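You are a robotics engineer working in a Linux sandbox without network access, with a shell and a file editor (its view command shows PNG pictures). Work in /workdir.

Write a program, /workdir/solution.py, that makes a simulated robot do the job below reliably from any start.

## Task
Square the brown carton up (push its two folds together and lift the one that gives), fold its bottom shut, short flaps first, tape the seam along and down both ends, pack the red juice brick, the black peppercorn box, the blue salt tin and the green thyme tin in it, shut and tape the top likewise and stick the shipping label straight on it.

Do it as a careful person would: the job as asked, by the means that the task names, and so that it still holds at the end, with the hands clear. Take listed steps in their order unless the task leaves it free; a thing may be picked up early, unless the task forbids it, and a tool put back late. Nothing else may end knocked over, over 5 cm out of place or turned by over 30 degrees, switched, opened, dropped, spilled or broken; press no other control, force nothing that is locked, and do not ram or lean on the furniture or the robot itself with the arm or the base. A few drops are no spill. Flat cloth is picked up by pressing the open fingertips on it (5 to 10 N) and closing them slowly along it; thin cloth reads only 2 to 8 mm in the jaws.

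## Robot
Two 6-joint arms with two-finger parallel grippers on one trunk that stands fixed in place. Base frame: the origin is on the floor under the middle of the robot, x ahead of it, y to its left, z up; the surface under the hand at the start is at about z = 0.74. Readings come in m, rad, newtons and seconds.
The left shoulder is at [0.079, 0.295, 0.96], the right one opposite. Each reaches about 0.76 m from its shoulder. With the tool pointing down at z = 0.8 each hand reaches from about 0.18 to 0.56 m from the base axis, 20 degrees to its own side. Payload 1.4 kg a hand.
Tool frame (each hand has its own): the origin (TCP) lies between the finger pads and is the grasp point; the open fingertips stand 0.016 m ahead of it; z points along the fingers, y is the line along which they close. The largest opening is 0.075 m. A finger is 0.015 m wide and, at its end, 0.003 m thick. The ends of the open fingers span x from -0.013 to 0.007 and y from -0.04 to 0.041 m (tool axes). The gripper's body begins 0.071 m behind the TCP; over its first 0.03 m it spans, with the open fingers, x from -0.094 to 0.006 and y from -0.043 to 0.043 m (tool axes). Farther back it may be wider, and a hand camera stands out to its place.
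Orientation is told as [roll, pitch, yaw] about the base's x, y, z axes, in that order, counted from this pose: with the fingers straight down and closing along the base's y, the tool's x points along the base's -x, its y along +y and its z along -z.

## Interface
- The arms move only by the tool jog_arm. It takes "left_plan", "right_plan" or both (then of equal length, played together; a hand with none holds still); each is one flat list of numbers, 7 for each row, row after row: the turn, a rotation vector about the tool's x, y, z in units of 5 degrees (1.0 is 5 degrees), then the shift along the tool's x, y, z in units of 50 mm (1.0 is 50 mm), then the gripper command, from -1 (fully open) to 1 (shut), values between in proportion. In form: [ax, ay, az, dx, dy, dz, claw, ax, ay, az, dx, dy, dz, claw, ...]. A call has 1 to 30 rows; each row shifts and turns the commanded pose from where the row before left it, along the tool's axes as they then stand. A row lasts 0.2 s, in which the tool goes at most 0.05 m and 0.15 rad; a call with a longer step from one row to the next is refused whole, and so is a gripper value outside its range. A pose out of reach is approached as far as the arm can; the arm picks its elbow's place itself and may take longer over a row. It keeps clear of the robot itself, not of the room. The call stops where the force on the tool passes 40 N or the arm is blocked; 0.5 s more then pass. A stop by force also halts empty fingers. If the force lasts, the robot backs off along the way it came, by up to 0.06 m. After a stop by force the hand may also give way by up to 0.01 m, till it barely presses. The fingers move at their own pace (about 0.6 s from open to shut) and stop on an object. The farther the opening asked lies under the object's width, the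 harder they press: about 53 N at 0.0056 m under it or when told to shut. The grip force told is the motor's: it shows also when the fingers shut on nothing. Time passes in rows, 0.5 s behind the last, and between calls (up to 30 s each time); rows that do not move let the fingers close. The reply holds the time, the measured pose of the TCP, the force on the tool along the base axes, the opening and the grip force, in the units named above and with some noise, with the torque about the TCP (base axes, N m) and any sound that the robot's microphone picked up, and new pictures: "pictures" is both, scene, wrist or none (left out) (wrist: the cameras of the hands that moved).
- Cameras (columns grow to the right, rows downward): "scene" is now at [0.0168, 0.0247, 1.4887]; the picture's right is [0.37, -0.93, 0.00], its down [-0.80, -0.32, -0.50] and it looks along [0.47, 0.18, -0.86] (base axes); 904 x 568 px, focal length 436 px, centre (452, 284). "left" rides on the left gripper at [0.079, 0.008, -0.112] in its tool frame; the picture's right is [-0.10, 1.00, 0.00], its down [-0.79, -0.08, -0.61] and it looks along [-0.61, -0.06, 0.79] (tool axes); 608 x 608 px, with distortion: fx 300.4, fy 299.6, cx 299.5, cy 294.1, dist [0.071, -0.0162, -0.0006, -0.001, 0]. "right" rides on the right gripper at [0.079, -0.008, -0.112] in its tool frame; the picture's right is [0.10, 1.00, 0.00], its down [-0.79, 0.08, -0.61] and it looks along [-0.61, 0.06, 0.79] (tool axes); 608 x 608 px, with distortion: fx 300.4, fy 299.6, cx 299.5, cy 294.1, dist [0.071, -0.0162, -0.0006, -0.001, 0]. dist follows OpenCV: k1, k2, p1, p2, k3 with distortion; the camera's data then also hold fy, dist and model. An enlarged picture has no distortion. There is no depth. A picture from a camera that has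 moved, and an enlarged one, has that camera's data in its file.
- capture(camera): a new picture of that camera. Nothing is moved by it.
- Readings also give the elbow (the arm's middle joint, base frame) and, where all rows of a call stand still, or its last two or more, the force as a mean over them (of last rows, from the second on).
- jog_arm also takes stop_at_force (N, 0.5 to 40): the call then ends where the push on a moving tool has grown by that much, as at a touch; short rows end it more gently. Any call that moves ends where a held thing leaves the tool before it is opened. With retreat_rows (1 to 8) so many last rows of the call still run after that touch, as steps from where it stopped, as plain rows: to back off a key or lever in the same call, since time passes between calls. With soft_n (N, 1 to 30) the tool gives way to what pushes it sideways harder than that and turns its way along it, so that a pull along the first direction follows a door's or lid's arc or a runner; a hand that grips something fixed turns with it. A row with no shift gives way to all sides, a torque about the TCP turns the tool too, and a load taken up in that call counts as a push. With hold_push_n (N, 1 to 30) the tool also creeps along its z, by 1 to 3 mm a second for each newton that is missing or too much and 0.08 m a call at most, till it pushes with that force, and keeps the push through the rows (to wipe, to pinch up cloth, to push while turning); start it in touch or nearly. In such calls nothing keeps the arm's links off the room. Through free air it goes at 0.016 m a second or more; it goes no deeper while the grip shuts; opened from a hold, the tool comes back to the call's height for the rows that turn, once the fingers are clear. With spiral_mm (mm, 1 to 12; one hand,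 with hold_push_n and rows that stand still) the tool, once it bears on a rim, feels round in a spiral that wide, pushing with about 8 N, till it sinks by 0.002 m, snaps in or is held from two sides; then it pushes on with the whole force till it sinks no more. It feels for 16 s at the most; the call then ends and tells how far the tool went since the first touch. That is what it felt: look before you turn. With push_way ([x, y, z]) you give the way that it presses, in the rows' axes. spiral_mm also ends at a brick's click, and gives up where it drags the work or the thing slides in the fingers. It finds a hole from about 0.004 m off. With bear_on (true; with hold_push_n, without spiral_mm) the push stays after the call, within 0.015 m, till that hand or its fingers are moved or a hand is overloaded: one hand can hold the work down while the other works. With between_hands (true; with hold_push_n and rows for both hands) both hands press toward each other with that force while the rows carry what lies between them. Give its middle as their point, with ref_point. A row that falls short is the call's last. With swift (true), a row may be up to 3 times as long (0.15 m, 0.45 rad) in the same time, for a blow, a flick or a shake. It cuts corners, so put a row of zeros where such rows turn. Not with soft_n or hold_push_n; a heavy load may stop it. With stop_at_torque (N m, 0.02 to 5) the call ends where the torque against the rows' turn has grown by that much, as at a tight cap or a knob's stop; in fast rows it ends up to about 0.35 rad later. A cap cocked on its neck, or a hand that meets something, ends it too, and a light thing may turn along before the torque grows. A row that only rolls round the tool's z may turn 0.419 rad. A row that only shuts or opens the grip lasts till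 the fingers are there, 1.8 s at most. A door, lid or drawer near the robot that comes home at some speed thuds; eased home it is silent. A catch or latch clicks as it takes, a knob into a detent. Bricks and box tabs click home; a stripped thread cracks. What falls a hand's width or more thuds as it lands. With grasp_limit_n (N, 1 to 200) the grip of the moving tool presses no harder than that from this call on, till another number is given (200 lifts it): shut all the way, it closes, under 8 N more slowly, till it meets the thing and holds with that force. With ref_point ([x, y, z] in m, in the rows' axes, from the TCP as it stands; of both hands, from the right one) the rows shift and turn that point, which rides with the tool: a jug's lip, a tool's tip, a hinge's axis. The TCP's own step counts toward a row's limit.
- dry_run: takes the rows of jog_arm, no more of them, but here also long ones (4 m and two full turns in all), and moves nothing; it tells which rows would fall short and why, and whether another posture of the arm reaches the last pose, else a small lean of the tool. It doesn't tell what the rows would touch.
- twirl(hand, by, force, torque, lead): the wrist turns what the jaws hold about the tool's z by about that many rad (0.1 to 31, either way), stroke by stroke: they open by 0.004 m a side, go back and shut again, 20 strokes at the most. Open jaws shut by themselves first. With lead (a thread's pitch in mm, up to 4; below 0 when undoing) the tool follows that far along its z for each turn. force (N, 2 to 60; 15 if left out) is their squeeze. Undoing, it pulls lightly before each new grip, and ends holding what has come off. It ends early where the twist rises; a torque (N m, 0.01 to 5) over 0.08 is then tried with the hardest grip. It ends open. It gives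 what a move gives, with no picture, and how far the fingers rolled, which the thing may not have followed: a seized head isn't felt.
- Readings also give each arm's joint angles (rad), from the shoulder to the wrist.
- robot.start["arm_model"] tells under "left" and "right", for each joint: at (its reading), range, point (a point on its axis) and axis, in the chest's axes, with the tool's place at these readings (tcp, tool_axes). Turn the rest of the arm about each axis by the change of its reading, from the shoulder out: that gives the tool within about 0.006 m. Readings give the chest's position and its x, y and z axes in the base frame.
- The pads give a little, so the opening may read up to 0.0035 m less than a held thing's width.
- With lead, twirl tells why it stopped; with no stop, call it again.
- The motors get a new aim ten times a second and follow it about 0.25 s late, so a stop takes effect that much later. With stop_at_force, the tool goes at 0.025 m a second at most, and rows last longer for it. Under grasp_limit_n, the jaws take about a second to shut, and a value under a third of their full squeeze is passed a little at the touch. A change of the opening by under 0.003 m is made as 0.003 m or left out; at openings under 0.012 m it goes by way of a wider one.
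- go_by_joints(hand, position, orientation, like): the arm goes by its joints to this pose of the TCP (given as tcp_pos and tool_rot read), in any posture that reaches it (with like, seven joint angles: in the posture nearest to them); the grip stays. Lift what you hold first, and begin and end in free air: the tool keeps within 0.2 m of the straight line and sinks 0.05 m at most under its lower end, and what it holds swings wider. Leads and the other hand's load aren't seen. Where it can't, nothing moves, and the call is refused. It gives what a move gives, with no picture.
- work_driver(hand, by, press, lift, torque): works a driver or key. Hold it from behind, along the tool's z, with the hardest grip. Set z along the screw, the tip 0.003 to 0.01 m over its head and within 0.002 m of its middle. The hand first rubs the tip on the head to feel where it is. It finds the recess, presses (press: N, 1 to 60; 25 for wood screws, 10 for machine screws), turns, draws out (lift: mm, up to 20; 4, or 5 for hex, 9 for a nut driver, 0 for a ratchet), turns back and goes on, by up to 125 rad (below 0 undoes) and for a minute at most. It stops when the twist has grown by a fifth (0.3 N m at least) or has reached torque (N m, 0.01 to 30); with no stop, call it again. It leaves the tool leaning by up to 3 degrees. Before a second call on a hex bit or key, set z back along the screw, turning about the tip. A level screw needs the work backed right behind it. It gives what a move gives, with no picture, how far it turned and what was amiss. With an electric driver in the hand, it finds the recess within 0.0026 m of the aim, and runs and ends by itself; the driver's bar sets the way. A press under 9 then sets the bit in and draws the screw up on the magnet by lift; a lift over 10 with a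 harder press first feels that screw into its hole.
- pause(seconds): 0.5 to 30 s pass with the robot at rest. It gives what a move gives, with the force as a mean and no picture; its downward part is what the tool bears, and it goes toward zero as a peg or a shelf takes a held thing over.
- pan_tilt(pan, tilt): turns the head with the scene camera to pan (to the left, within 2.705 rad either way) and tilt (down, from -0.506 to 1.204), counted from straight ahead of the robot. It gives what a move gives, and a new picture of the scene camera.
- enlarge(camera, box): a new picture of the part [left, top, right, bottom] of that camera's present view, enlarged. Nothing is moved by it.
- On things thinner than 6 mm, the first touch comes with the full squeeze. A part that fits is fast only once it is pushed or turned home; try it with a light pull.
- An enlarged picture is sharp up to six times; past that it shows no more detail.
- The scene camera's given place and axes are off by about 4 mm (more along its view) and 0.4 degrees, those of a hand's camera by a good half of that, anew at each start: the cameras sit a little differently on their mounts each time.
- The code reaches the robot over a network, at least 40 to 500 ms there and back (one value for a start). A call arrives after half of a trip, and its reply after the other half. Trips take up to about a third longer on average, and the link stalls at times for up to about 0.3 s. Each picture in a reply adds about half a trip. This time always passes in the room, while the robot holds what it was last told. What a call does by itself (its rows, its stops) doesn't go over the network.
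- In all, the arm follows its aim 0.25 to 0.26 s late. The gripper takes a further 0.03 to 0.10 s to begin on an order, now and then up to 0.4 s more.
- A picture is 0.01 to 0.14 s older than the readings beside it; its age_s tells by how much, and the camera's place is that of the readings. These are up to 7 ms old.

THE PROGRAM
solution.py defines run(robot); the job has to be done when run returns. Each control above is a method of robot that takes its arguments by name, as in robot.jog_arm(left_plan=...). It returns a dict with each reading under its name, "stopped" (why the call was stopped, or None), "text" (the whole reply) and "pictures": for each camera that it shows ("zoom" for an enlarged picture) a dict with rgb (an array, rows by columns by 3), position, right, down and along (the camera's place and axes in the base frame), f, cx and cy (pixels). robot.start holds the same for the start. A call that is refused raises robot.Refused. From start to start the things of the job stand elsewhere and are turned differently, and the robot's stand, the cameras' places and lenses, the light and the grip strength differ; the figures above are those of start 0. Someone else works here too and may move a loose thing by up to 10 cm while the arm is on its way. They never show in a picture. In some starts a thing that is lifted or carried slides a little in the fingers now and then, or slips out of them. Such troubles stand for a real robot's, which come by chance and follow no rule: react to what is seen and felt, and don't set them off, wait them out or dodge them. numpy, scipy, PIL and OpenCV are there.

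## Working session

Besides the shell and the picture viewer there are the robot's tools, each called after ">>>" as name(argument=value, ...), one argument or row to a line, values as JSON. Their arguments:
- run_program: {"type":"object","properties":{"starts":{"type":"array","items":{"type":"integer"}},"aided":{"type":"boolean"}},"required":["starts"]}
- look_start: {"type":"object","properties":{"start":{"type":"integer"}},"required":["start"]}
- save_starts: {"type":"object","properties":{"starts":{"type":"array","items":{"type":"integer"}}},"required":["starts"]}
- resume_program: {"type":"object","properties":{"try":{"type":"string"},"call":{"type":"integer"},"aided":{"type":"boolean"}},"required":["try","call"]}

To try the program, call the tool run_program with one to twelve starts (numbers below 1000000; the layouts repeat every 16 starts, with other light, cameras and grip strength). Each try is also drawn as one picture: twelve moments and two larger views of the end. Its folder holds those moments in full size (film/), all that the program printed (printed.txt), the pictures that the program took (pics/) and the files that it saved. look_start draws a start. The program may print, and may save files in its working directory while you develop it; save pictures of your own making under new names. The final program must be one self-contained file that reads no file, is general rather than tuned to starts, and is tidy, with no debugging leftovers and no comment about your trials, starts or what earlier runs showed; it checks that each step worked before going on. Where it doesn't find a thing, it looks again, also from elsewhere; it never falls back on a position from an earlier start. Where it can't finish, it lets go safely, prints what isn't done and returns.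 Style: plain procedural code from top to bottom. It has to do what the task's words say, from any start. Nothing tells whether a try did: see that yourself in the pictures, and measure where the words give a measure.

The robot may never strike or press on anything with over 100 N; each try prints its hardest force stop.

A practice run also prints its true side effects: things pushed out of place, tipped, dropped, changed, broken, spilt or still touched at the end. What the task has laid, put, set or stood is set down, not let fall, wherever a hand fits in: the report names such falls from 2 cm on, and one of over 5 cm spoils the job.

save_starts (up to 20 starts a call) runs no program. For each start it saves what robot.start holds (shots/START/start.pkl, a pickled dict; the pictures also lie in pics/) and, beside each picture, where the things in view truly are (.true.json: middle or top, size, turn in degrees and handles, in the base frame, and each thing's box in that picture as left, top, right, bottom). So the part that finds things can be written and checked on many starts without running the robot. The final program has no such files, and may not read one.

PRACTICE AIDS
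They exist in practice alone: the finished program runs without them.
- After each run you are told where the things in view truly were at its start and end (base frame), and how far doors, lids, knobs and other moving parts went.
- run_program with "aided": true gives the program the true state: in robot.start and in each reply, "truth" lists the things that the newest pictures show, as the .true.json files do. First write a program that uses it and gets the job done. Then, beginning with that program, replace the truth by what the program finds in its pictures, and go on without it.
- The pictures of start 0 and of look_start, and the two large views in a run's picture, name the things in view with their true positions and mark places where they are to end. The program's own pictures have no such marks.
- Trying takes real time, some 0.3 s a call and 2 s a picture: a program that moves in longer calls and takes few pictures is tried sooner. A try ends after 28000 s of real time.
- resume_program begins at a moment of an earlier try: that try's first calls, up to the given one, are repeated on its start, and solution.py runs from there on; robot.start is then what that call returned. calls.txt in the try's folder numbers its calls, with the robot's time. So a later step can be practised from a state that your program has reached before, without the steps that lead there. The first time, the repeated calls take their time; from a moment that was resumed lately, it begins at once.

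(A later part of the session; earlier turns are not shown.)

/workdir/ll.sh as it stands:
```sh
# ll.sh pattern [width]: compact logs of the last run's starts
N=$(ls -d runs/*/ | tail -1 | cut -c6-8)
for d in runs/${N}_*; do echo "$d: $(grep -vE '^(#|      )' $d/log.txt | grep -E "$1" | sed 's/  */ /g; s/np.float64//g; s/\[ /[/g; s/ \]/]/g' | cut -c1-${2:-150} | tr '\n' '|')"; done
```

>>> run_program(
  starts=[2,9,10,11,13,15],
  aided=true,
)

```text
start 2: the program ran to its end; ended at 107 s after 59 calls; force stops 0; side effects: none; picture: runs/082_start2/film.png
truly, at the start (base frame, m): brown carton middle [0.368, -0.245, 0.742], turned -166.0 degrees; red juice brick middle [0.421, -0.031, 0.758], turned -65.0 degrees; brown carton inside top [0.357, -0.199, 0.818], turned -166.0 degrees; black peppercorn box middle [0.576, -0.089, 0.755], turned -54.0 degrees; blue salt tin middle [0.504, -0.121, 0.76], turned 34.0 degrees; green thyme tin middle [0.653, -0.038, 0.759], turned 104.0 degrees; shipping label middle [0.627, -0.218, 0.815], turned -128.0 degrees; brown carton left wall middle [0.397, -0.238, 0.748], turned to 2.0 degrees (shut 90.0, open 0.0); brown carton left top flap middle [0.417, -0.323, 0.748], turned to 0.0 degrees (shut 90.0, open 0.0); brown carton front top flap middle [0.389, -0.334, 0.742], turned to 0.0 degrees (shut 90.0, open 0.0); brown carton back wall middle [0.222, -0.28, 0.751], turned to 178.0 degrees (shut 90.0, open 0.0); brown carton left bottom flap middle [0.376, -0.153, 0.748], turned to 0.0 degrees (shut 90.0, open 0.0); brown carton front bottom flap middle [0.346, -0.156, 0.742], turned to 0.0 degrees (shut 90.0, open 0.0); brown carton back top flap middle [0.243, -0.369, 0.751], turned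 to 0.0 degrees (shut 90.0, open 0.0); brown carton back bottom flap middle [0.2, -0.191, 0.751], turned to 0.0 degrees (shut 90.0, open 0.0); label feeder middle [0.647, -0.234, 0.777], turned -128.0 degrees
truly, at the end (base frame, m): brown carton middle [0.368, -0.245, 0.742], turned -166.0 degrees; red juice brick middle [0.421, -0.031, 0.758], turned -65.0 degrees; brown carton inside top [0.357, -0.199, 0.818], turned -166.0 degrees; black peppercorn box middle [0.576, -0.089, 0.755], turned -54.0 degrees; blue salt tin middle [0.504, -0.121, 0.76], turned 34.0 degrees; green thyme tin middle [0.653, -0.038, 0.759], turned 104.0 degrees; shipping label middle [0.627, -0.218, 0.815], turned -128.0 degrees; brown carton back top flap middle [0.243, -0.369, 0.751], turned to 0.0 degrees (shut 90.0, open 0.0); brown carton front top flap middle [0.389, -0.334, 0.742], turned to 0.0 degrees (shut 90.0, open 0.0); brown carton back wall middle [0.222, -0.28, 0.751], turned to 178.0 degrees (shut 90.0, open 0.0); brown carton left top flap middle [0.417, -0.323, 0.748], turned to 0.0 degrees (shut 90.0, open 0.0); brown carton left wall middle [0.397, -0.238, 0.748], turned to 2.0 degrees (shut 90.0, open 0.0); red tape gun middle [0.162, -0.557, 0.769], turned -44.0 degrees; leaflet middle [0.539, -0.583, 0.873], turned -138.0 degrees
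truly, parts that move: brown carton left wall turns from 90 (shut) to 0 (open) degrees: 2 at the start, 2 to 2 on the way, 2 at the end; brown carton left top flap turns from 90 (shut) to 0 (open) degrees: 0 at the start, 0 to 0 on the way, 0 at the end; brown carton front top flap turns from 90 (shut) to 0 (open) degrees: 0 at the start, 0 to 0 on the way, 0 at the end; brown carton back wall turns from 90 (shut) to 0 (open) degrees: 178 at the start, 178 to 178 on the way, 178 at the end; brown carton left bottom flap turns from 90 (shut) to 0 (open) degrees: 0 at the start, 0 to 0 on the way, 0 at the end; brown carton front bottom flap turns from 90 (shut) to 0 (open) degrees: 0 at the start, 0 to 0 on the way, 0 at the end; brown carton back top flap turns from 90 (shut) to 0 (open) degrees: 0 at the start, 0 to 0 on the way, 0 at the end; brown carton back bottom flap turns from 90 (shut) to 0 (open) degrees: 0 at the start, 0 to 0 on the way, 0 at the end

start 9: the program ran to its end; ended at 222 s after 106 calls; force stops 0; side effects: none; picture: runs/082_start9/film.png
truly, at the start (base frame, m): brown carton middle [0.251, -0.18, 0.742], turned -135.0 degrees; red juice brick middle [0.53, 0.056, 0.758], turned -106.0 degrees; brown carton inside top [0.218, -0.147, 0.818], turned -135.0 degrees; black peppercorn box middle [0.285, 0.013, 0.755], turned 167.0 degrees; blue salt tin middle [0.408, 0.167, 0.76], turned 38.0 degrees; green thyme tin middle [0.431, -0.234, 0.759], turned 127.0 degrees; shipping label middle [0.495, -0.142, 0.815], turned -135.0 degrees; brown carton left top flap middle [0.334, -0.221, 0.748], turned to 0.0 degrees (shut 90.0, open 0.0); brown carton front top flap middle [0.316, -0.245, 0.742], turned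 to 0.0 degrees (shut 90.0, open 0.0); brown carton left bottom flap middle [0.21, -0.097, 0.748], turned to 0.0 degrees (shut 90.0, open 0.0); brown carton left wall middle [0.272, -0.159, 0.748], turned to 2.0 degrees (shut 90.0, open 0.0); brown carton back top flap middle [0.21, -0.351, 0.751], turned to 0.0 degrees (shut 90.0, open 0.0); brown carton front bottom flap middle [0.186, -0.116, 0.742], turned to 0.0 degrees (shut 90.0, open 0.0); label feeder middle [0.513, -0.16, 0.777], turned -135.0 degrees; leaflet middle [0.455, -0.533, 0.873], turned -135.0 degrees; brown carton back wall middle [0.145, -0.286, 0.751], turned to 178.0 degrees (shut 90.0, open 0.0)
truly, at the end (base frame, m): brown carton middle [0.251, -0.18, 0.742], turned -135.0 degrees; red juice brick middle [0.53, 0.056, 0.758], turned -106.0 degrees; black peppercorn box middle [0.285, 0.013, 0.755], turned 167.0 degrees; blue salt tin middle [0.408, 0.167, 0.76], turned 38.0 degrees; green thyme tin middle [0.431, -0.234, 0.759], turned 127.0 degrees; shipping label middle [0.495, -0.142, 0.815], turned -135.0 degrees; leaflet middle [0.455, -0.533, 0.873], turned -135.0 degrees; brown carton front top flap middle [0.316, -0.245, 0.742], turned to 0.0 degrees (shut 90.0, open 0.0); brown carton left top flap middle [0.334, -0.221, 0.748], turned to 0.0 degrees (shut 90.0, open 0.0); brown carton back wall middle [0.145, -0.286, 0.751], turned to 178.0 degrees (shut 90.0, open 0.0)
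truly, parts that move: brown carton left top flap turns from 90 (shut) to 0 (open) degrees: 0 at the start, 0 to 0 on the way, 0 at the end; brown carton front top flap turns from 90 (shut) to 0 (open) degrees: 0 at the start, 0 to 0 on the way, 0 at the end; brown carton left bottom flap turns from 90 (shut) to 0 (open) degrees: 0 at the start, 0 to 0 on the way, 0 at the end; brown carton left wall turns from 90 (shut) to 0 (open) degrees: 2 at the start, 2 to 2 on the way, 2 at the end; brown carton back top flap turns from 90 (shut) to 0 (open) degrees: 0 at the start, 0 to 0 on the way, 0 at the end; brown carton front bottom flap turns from 90 (shut) to 0 (open) degrees: 0 at the start, 0 to 0 on the way, 0 at the end; brown carton back wall turns from 90 (shut) to 0 (open) degrees: 178 at the start, 178 to 178 on the way, 178 at the end; brown carton back bottom flap turns from 90 (shut) to 0 (open) degrees: 0 at the start, 0 to 0 on the way, 0 at the end

start 10: the program ran to its end; ended at 189 s after 114 calls; force stops 0; side effects: none; picture: runs/082_start10/film.png
truly, at the start (base frame, m): brown carton middle [0.355, 0.0, 0.742], turned -90.0 degrees; red juice brick middle [0.311, 0.171, 0.758], turned 97.0 degrees; brown carton inside top [0.308, 0.0, 0.818], turned -90.0 degrees; black peppercorn box middle [0.47, 0.322, 0.755], turned 13.0 degrees; blue salt tin middle [0.259, 0.268, 0.76], turned -166.0 degrees; green thyme tin middle [0.357, 0.312, 0.759], turned 158.0 degrees; shipping label middle [0.5, 0.2, 0.815], turned -90.0 degrees; brown carton left bottom flap middle [0.268, 0.03, 0.748], turned to 0.0 degrees (shut 90.0, open 0.0); brown carton front bottom flap middle [0.264, 0.0, 0.742], turned to 0.0 degrees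 (shut 90.0, open 0.0); brown carton left wall middle [0.355, 0.03, 0.748], turned to 2.0 degrees (shut 90.0, open 0.0); brown carton back bottom flap middle [0.264, -0.15, 0.751], turned to 0.0 degrees (shut 90.0, open 0.0); brown carton back wall middle [0.355, -0.15, 0.751], turned to 178.0 degrees (shut 90.0, open 0.0); brown carton left top flap middle [0.442, 0.03, 0.748], turned to 0.0 degrees (shut 90.0, open 0.0); brown carton front top flap middle [0.446, 0.0, 0.742], turned to 0.0 degrees (shut 90.0, open 0.0); brown carton back top flap middle [0.446, -0.15, 0.751], turned to 0.0 degrees (shut 90.0, open 0.0); label feeder middle [0.526, 0.2, 0.777], turned -90.0 degrees
truly, at the end (base frame, m): brown carton middle [0.355, 0.0, 0.742], turned -90.0 degrees; red juice brick middle [0.311, 0.171, 0.758], turned 97.0 degrees; black peppercorn box middle [0.47, 0.322, 0.755], turned 13.0 degrees; blue salt tin middle [0.259, 0.268, 0.76], turned -166.0 degrees; green thyme tin middle [0.357, 0.312, 0.759], turned 158.0 degrees; shipping label middle [0.5, 0.2, 0.815], turned -90.0 degrees; red tape gun middle [0.404, -0.381, 0.769], turned 10.0 degrees; label feeder middle [0.526, 0.2, 0.777], turned -90.0 degrees; black vinegar pot middle [0.4, -0.57, 0.76], turned 90.0 degrees
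truly, parts that move: brown carton left bottom flap turns from 90 (shut) to 0 (open) degrees: 0 at the start, 0 to 0 on the way, 0 at the end; brown carton front bottom flap turns from 90 (shut) to 0 (open) degrees: 0 at the start, 0 to 0 on the way, 0 at the end; brown carton left wall turns from 90 (shut) to 0 (open) degrees: 2 at the start, 2 to 2 on the way, 2 at the end; brown carton back bottom flap turns from 90 (shut) to 0 (open) degrees: 0 at the start, 0 to 0 on the way, 0 at the end; brown carton back wall turns from 90 (shut) to 0 (open) degrees: 178 at the start, 178 to 178 on the way, 178 at the end; brown carton left top flap turns from 90 (shut) to 0 (open) degrees: 0 at the start, 0 to 0 on the way, 0 at the end; brown carton front top flap turns from 90 (shut) to 0 (open) degrees: 0 at the start, 0 to 0 on the way, 0 at the end; brown carton back top flap turns from 90 (shut) to 0 (open) degrees: 0 at the start, 0 to 0 on the way, 0 at the end

start 11: the program ran to its end; ended at 119 s after 90 calls; force stops 0; side effects: none; picture: runs/082_start11/film.png
truly, at the start (base frame, m): brown carton middle [0.405, 0.05, 0.742], turned -90.0 degrees; red juice brick middle [0.497, 0.362, 0.758], turned -11.0 degrees; brown carton inside top [0.358, 0.05, 0.818], turned -90.0 degrees; black peppercorn box middle [0.27, 0.383, 0.755], turned 103.0 degrees; blue salt tin middle [0.415, 0.213, 0.76], turned -22.0 degrees; green thyme tin middle [0.334, 0.237, 0.759], turned -35.0 degrees; shipping label middle [0.55, 0.25, 0.815], turned -90.0 degrees; brown carton back bottom flap middle [0.314, -0.1, 0.751], turned to 0.0 degrees (shut 90.0, open 0.0); brown carton front bottom flap middle [0.314, 0.05, 0.742], turned to 0.0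 degrees (shut 90.0, open 0.0); brown carton left bottom flap middle [0.318, 0.08, 0.748], turned to 0.0 degrees (shut 90.0, open 0.0); brown carton back wall middle [0.405, -0.1, 0.751], turned to 178.0 degrees (shut 90.0, open 0.0); brown carton left wall middle [0.405, 0.08, 0.748], turned to 2.0 degrees (shut 90.0, open 0.0); brown carton back top flap middle [0.496, -0.1, 0.751], turned to 0.0 degrees (shut 90.0, open 0.0); brown carton front top flap middle [0.496, 0.05, 0.742], turned to 0.0 degrees (shut 90.0, open 0.0); brown carton left top flap middle [0.492, 0.08, 0.748], turned to 0.0 degrees (shut 90.0, open 0.0); label feeder middle [0.576, 0.25, 0.777], turned -90.0 degrees
truly, at the end (base frame, m): brown carton middle [0.405, 0.05, 0.742], turned -90.0 degrees; brown carton inside top [0.358, 0.05, 0.818], turned -90.0 degrees; black peppercorn box middle [0.27, 0.383, 0.755], turned 103.0 degrees; blue salt tin middle [0.415, 0.213, 0.76], turned -22.0 degrees; green thyme tin middle [0.334, 0.237, 0.759], turned -35.0 degrees; red tape gun middle [0.454, -0.331, 0.769], turned 10.0 degrees; black vinegar pot middle [0.45, -0.52, 0.76], turned 90.0 degrees
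truly, parts that move: brown carton back bottom flap turns from 90 (shut) to 0 (open) degrees: 0 at the start, 0 to 0 on the way, 0 at the end; brown carton front bottom flap turns from 90 (shut) to 0 (open) degrees: 0 at the start, 0 to 0 on the way, 0 at the end; brown carton left bottom flap turns from 90 (shut) to 0 (open) degrees: 0 at the start, 0 to 0 on the way, 0 at the end; brown carton back wall turns from 90 (shut) to 0 (open) degrees: 178 at the start, 178 to 178 on the way, 178 at the end; brown carton left wall turns from 90 (shut) to 0 (open) degrees: 2 at the start, 2 to 2 on the way, 2 at the end; brown carton back top flap turns from 90 (shut) to 0 (open) degrees: 0 at the start, 0 to 0 on the way, 0 at the end; brown carton front top flap turns from 90 (shut) to 0 (open) degrees: 0 at the start, 0 to 0 on the way, 0 at the end; brown carton left top flap turns from 90 (shut) to 0 (open) degrees: 0 at the start, 0 to 0 on the way, 0 at the end

start 13: the program ran to its end; ended at 196 s after 106 calls; force stops 0; side effects: none; picture: runs/082_start13/film.png
truly, at the start (base frame, m): brown carton middle [0.393, -0.04, 0.742], turned -73.0 degrees; red juice brick middle [0.337, 0.263, 0.758], turned -95.0 degrees; brown carton inside top [0.348, -0.054, 0.818], turned -73.0 degrees; black peppercorn box middle [0.447, 0.246, 0.755], turned -175.0 degrees; blue salt tin middle [0.377, 0.166, 0.76], turned 11.0 degrees; green thyme tin middle [0.439, 0.327, 0.759], turned -46.0 degrees; shipping label middle [0.55, 0.195, 0.815], turned -100.0 degrees; brown carton left bottom flap middle [0.301, -0.036, 0.748], turned to 0.0 degrees (shut 90.0, open 0.0); brown carton front bottom flap middle [0.306, -0.066, 0.742], turned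 to 0.0 degrees (shut 90.0, open 0.0); brown carton left wall middle [0.385, -0.011, 0.748], turned to 2.0 degrees (shut 90.0, open 0.0); brown carton back bottom flap middle [0.349, -0.21, 0.751], turned to 0.0 degrees (shut 90.0, open 0.0); brown carton left top flap middle [0.469, 0.013, 0.748], turned to 0.0 degrees (shut 90.0, open 0.0); brown carton back wall middle [0.436, -0.184, 0.751], turned to 178.0 degrees (shut 90.0, open 0.0); brown carton front top flap middle [0.481, -0.014, 0.742], turned to 0.0 degrees (shut 90.0, open 0.0); label feeder middle [0.576, 0.19, 0.777], turned -100.0 degrees; brown carton back top flap middle [0.524, -0.158, 0.751], turned to 0.0 degrees (shut 90.0, open 0.0)
truly, at the end (base frame, m): red juice brick middle [0.337, 0.263, 0.758], turned -95.0 degrees; black peppercorn box middle [0.447, 0.246, 0.755], turned -175.0 degrees; blue salt tin middle [0.377, 0.166, 0.76], turned 11.0 degrees; green thyme tin middle [0.439, 0.327, 0.759], turned -46.0 degrees; shipping label middle [0.55, 0.195, 0.815], turned -100.0 degrees; red tape gun middle [0.417, -0.395, 0.769], turned 15.0 degrees; brown carton back bottom flap middle [0.349, -0.21, 0.751], turned to 0.0 degrees (shut 90.0, open 0.0); purple shallot pot middle [0.3, -0.57, 0.76], turned 90.0 degrees; blue thyme pot middle [0.375, -0.57, 0.76], turned 90.0 degrees
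truly, parts that move: brown carton left bottom flap turns from 90 (shut) to 0 (open) degrees: 0 at the start, 0 to 0 on the way, 0 at the end; brown carton front bottom flap turns from 90 (shut) to 0 (open) degrees: 0 at the start, 0 to 0 on the way, 0 at the end; brown carton left wall turns from 90 (shut) to 0 (open) degrees: 2 at the start, 2 to 2 on the way, 2 at the end; brown carton back bottom flap turns from 90 (shut) to 0 (open) degrees: 0 at the start, 0 to 0 on the way, 0 at the end; brown carton left top flap turns from 90 (shut) to 0 (open) degrees: 0 at the start, 0 to 0 on the way, 0 at the end; brown carton back wall turns from 90 (shut) to 0 (open) degrees: 178 at the start, 178 to 178 on the way, 178 at the end; brown carton front top flap turns from 90 (shut) to 0 (open) degrees: 0 at the start, 0 to 0 on the way, 0 at the end; brown carton back top flap turns from 90 (shut) to 0 (open) degrees: 0 at the start, 0 to 0 on the way, 0 at the end

start 15: the program ran to its end; ended at 190 s after 97 calls; force stops 0; side effects: none; picture: runs/082_start15/film.png
truly, at the start (base frame, m): brown carton middle [0.521, 0.04, 0.742], turned -93.0 degrees; red juice brick middle [0.347, 0.281, 0.758], turned 82.0 degrees; brown carton inside top [0.474, 0.043, 0.818], turned -93.0 degrees; black peppercorn box middle [0.457, 0.31, 0.755], turned 103.0 degrees; blue salt tin middle [0.431, 0.206, 0.76], turned -78.0 degrees; green thyme tin middle [0.441, 0.401, 0.759], turned 178.0 degrees; shipping label middle [0.577, 0.312, 0.815], turned -73.0 degrees; brown carton back bottom flap middle [0.421, -0.104, 0.751], turned to 0.0 degrees (shut 90.0, open 0.0); brown carton front bottom flap middle [0.43, 0.045, 0.742], turned to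 0.0 degrees (shut 90.0, open 0.0); brown carton left bottom flap middle [0.435, 0.075, 0.748], turned to 0.0 degrees (shut 90.0, open 0.0); brown carton back wall middle [0.513, -0.109, 0.751], turned to 178.0 degrees (shut 90.0, open 0.0); brown carton left wall middle [0.522, 0.071, 0.748], turned to 2.0 degrees (shut 90.0, open 0.0); label feeder middle [0.602, 0.32, 0.777], turned -73.0 degrees; red tape gun middle [0.481, -0.286, 0.769], turned 12.0 degrees; brown carton back top flap middle [0.604, -0.114, 0.751], turned to 0.0 degrees (shut 90.0, open 0.0); brown carton left top flap middle [0.61, 0.066, 0.748], turned to 0.0 degrees (shut 90.0, open 0.0)
truly, at the end (base frame, m): red juice brick middle [0.347, 0.281, 0.758], turned 82.0 degrees; brown carton inside top [0.474, 0.043, 0.818], turned -93.0 degrees; black peppercorn box middle [0.457, 0.31, 0.755], turned 103.0 degrees; blue salt tin middle [0.431, 0.206, 0.76], turned -78.0 degrees; green thyme tin middle [0.441, 0.401, 0.759], turned 178.0 degrees; shipping label middle [0.577, 0.312, 0.815], turned -73.0 degrees; blue thyme pot middle [0.425, -0.52, 0.76], turned 90.0 degrees; red tape gun middle [0.481, -0.286, 0.769], turned 12.0 degrees
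truly, parts that move: brown carton back bottom flap turns from 90 (shut) to 0 (open) degrees: 0 at the start, 0 to 0 on the way, 0 at the end; brown carton front bottom flap turns from 90 (shut) to 0 (open) degrees: 0 at the start, 0 to 0 on the way, 0 at the end; brown carton left bottom flap turns from 90 (shut) to 0 (open) degrees: 0 at the start, 0 to 0 on the way, 0 at the end; brown carton back wall turns from 90 (shut) to 0 (open) degrees: 178 at the start, 178 to 178 on the way, 178 at the end; brown carton left wall turns from 90 (shut) to 0 (open) degrees: 2 at the start, 2 to 2 on the way, 2 at the end; brown carton back top flap turns from 90 (shut) to 0 (open) degrees: 0 at the start, 0 to 0 on the way, 0 at the end; brown carton left top flap turns from 90 (shut) to 0 (open) degrees: 0 at the start, 0 to 0 on the way, 0 at the end; brown carton front top flap turns from 90 (shut) to 0 (open) degrees: 0 at the start, 0 to 0 on the way, 0 at the end
```

```bash
cd /workdir && sh ll.sh 'hunt|at |calib|FAIL|!!|MARK' 56 | sed 's/hunt [a-z ]*//g; s/| at carton [^|]*|/|c|/g' | cut -c1-1100
```

```text
runs/082_start10:  0.82|c| 0.83| at table [0.527 -0.044 0.74] 0| 0.95| at leaflet [0.653 -0.104 0.74] 0| 1.0| at label [0.499 0.2 0.815] 0 err [-1 0 0] 0.1|c|calibrated left 279 0.79 [-0.2 -0.7 0.7 3.4 -0.1 -1.2] [|c| at carton 0.98 [0.354 -0. 0.74] 0 err [-1 0 -2] 0.0|calibrated right 398 0.85 [0.6 0.9 0.1 -0.6 -1.6 1.4] [0|c| 0.96| at gun [0.405 -0.38 0.769] 11 err [1 1 0] 0.9| 0.91| at red [0.31 0.17 0.758] 97 err [-1 -1 0] 0.2| 0.44| 0.11| 0| 0.42| 0.12| 0| 0| 0.59| 0.15| 0.1| 0.64| at blue [0.262 0.265 0.76] 6 err [3 -3 0] 0| 0.79| at green [0.356 0.311 0.759] 28 err [-1 -1 0] 0| 0.9| at black [0.469 0.321 0.755] 14 err [-1 -1 0] 1.4|MARK surveyed 113|
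runs/082_start11:  0.87|c| 0.77| at table [0.586 0.007 0.74] 0| 0.95| at leaflet [0.702 -0.053 0.74] 0| 1.0| at label [0.549 0.252 0.815] 0 err [-1 2 0] 0.1|c|calibrated left 361 0.85 [0.3 0.5 0.4 1.3 -1.2 0.5] [0. |c| at carton 0.95 [0.404 0.051 0.74] 0 err [-1 1 -2] -0.1|calibrated right 400 0.76 [-0. 1.1 -0.9 1.8 -0.3 4.2] [0|c| 0.92| at gun [0.455 -0.328 0.769] 11 err [1 3 0] 0.9| 0.72| at red [0.495 0.358 0.764] 169 err [-2 -4 6] -0.5| 0.79| at blue [0.413 0.214 0.76] 4 err [-2 1 0] 0| 0.81| at green [0.333 0.238 0.759] 19 err [-1 1 0] 0| 0.87| at black [0.268 0.383 0.755] -77 err [-2 0 0] -0.4|MARK surveyed 89|
runs/082_start13:  0.97|c| 0.84| at table [0.586 -0.044 0.74] 0| 0.96| at leaflet [0.704 -0.038 0.74] -3| 1.0| at label [0.549 0.195 0.815] -10 err [-1 0 0] -0.1|c|calibrated left 255 0.77 [0.4 2. -0.2 -2. -1.8 2.3] [0. |c| at carton 0.99 [0.392 -0.04 0.74] 17 err [-1 0 -2] -0.4|calibrated right 477 0.81 [-0.1 0.3 0.2 3.2 1.6 4.7] [0.|c| 0.56| 0.45| 0.18| 0.56| 0.43| 0.17| 0.67| 0.11| 0.12| 0.58| 0.51|FAILED the gun is not to be seen|
runs/082_start15:  0.94|c| 0.74| at table [0.637 0.006 0.74] 0| 0.94| at leaflet [0.735 -0.136 0.74] 9| 1.0| at label [0.576 0.313 0.815] 17 err [-1 1 0] 0.3|c|calibrated left 307 0.85 [-0.8 0.6 -0.2 1.1 2.2 -3.2] [0|c| at carton 0.89 [0.519 0.041 0.74] -3 err [-2 1 -2] -0.3|calibrated right 311 0.77 [-0.2 0.2 0.2 1.2 0.2 -4.4] [0|c| 0.57| 0.59| 0.4| 0.91| at gun [0.481 -0.284 0.769] 12 err [0 2 0] 0.5| 0.94| at red [0.345 0.28 0.758] 81 err [-2 -1 0] -1.4| 0.81| at blue [0.429 0.206 0.76] 2 err [-2 0 0] 0| 0.77| at green [0.439 0.4 0.759] 28 err [-2 -1 0] 0| 0.98| at black [0.455 0.309 0.755] 105 err [-2 -1 0] 1.8|MARK surveyed 96|
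runs/082_start2:  0.61|c| 0.75| at table [0.453 -0.376 0.74] -45| 0.46| 0.46| 0.17| 0| 0.28| 0.62| at leaflet [0.441 0.01 0.74] -74 err [-98 593 -133] 64.| 1.0| at label [0.626 -0.218 0.815] -38 err [-1 0 0] 0.4|c| at carton 0.39 [0.362 -0.247 0.74] -77 err [-6 -2 -2] -| 0.3| 0.62|c| at carton 0.17 [0.302 -0.13 0.74] 15 err [-66 115 -2] 9|c| 0.3| 0.63|c| at carton 0.18 [0.303 -0.13 0.74] 15 err [-65 115 -2] 9|c| 0.3| 0.6|c|FAILED the carton cannot be made out|
runs/082_start9:  0.98|c| 0.83| at table [0.346 -0.336 0.74] -45| 0.87| at leaflet [0.393 -0.466 0.74] -45 err [-62 67 -133] 90| 1.0| at label [0.497 -0.14 0.815] -45 err [2 2 0] 0.2|c|calibrated left 70 0.76 [0.3 0.6 0.3 1.4 -1.8 -0.1] [0. |c| at carton 0.62 [0.253 -0.179 0.74] -45 err [2 1 -2] 0.1|calibrated right 110 0.79 [-0.2 1. -0.3 -0.9 -0.7 -3.3] |c| 0.14| 0.23| 0.21| 0.15| 0.23| 0.22| 0.52| 0.14| 0.29| 0| 0.44|FAILED the gun is not to be seen|
```

```bash
cd /workdir && ls && wc -l src/*.py *.py && cat b.sh mk.py ll.sh
```

```text
b.sh
cal.pkl
dev.py
dv.py
gun0.py
job1.py
job1_old.py
l.sh
label1.py
last.sh
lib2.py
ll.sh
log.txt
m.sh
marks.pkl
mk.py
mock.py
mont.py
off.py
old
pack1.py
pics
q.sh
r.sh
runs
see1.py
shots
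solution.py
src
start0
t1.py
t10.py
t2.py
t3.py
t4.py
t5.py
t6.py
tab.py
tape1.py
v
x16.py
x17.py
x20.py
   287 src/a_arm.py
   132 src/b_see.py
   162 src/c_find.py
    46 src/z_dev.py
    12 dev.py
    30 dv.py
    22 gun0.py
   234 job1.py
   118 job1_old.py
    31 label1.py
   334 lib2.py
     7 mk.py
    38 mock.py
    13 mont.py
     7 off.py
    50 pack1.py
   147 see1.py
   632 solution.py
    21 t1.py
     5 t10.py
    14 t2.py
    10 t3.py
    17 t4.py
    11 t5.py
    14 t6.py
    10 tab.py
    83 tape1.py
    16 x16.py
     7 x17.py
     5 x20.py
  2515 total
# b.sh xfile [run mark]
python mk.py src/*.py "$@"
import sys,pickle,base64,zlib,glob
files=[a for a in sys.argv[1:] if a.endswith('.py')];rest=[a for a in sys.argv[1:] if not a.endswith('.py')]
src=''.join(open(f).read() for f in files)
if rest:
    d=glob.glob('runs/'+rest[0]+'*')[0];m=pickle.load(open(d+'/marks.pkl','rb'))[rest[1]]
    src+='\nSTATE=%r\n'%((rest[1],base64.b64encode(zlib.compress(m))),);print(d,'call',pickle.loads(m)[0]['n'])
open('solution.py','w').write(src)
# ll.sh pattern [width]: compact logs of the last run's starts
N=$(ls -d runs/*/ | tail -1 | cut -c6-8)
for d in runs/${N}_*; do echo "$d: $(grep -vE '^(#|      )' $d/log.txt | grep -E "$1" | sed 's/  */ /g; s/np.float64//g; s/\[ /[/g; s/ \]/]/g' | cut -c1-${2:-150} | tr '\n' '|')"; done
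```

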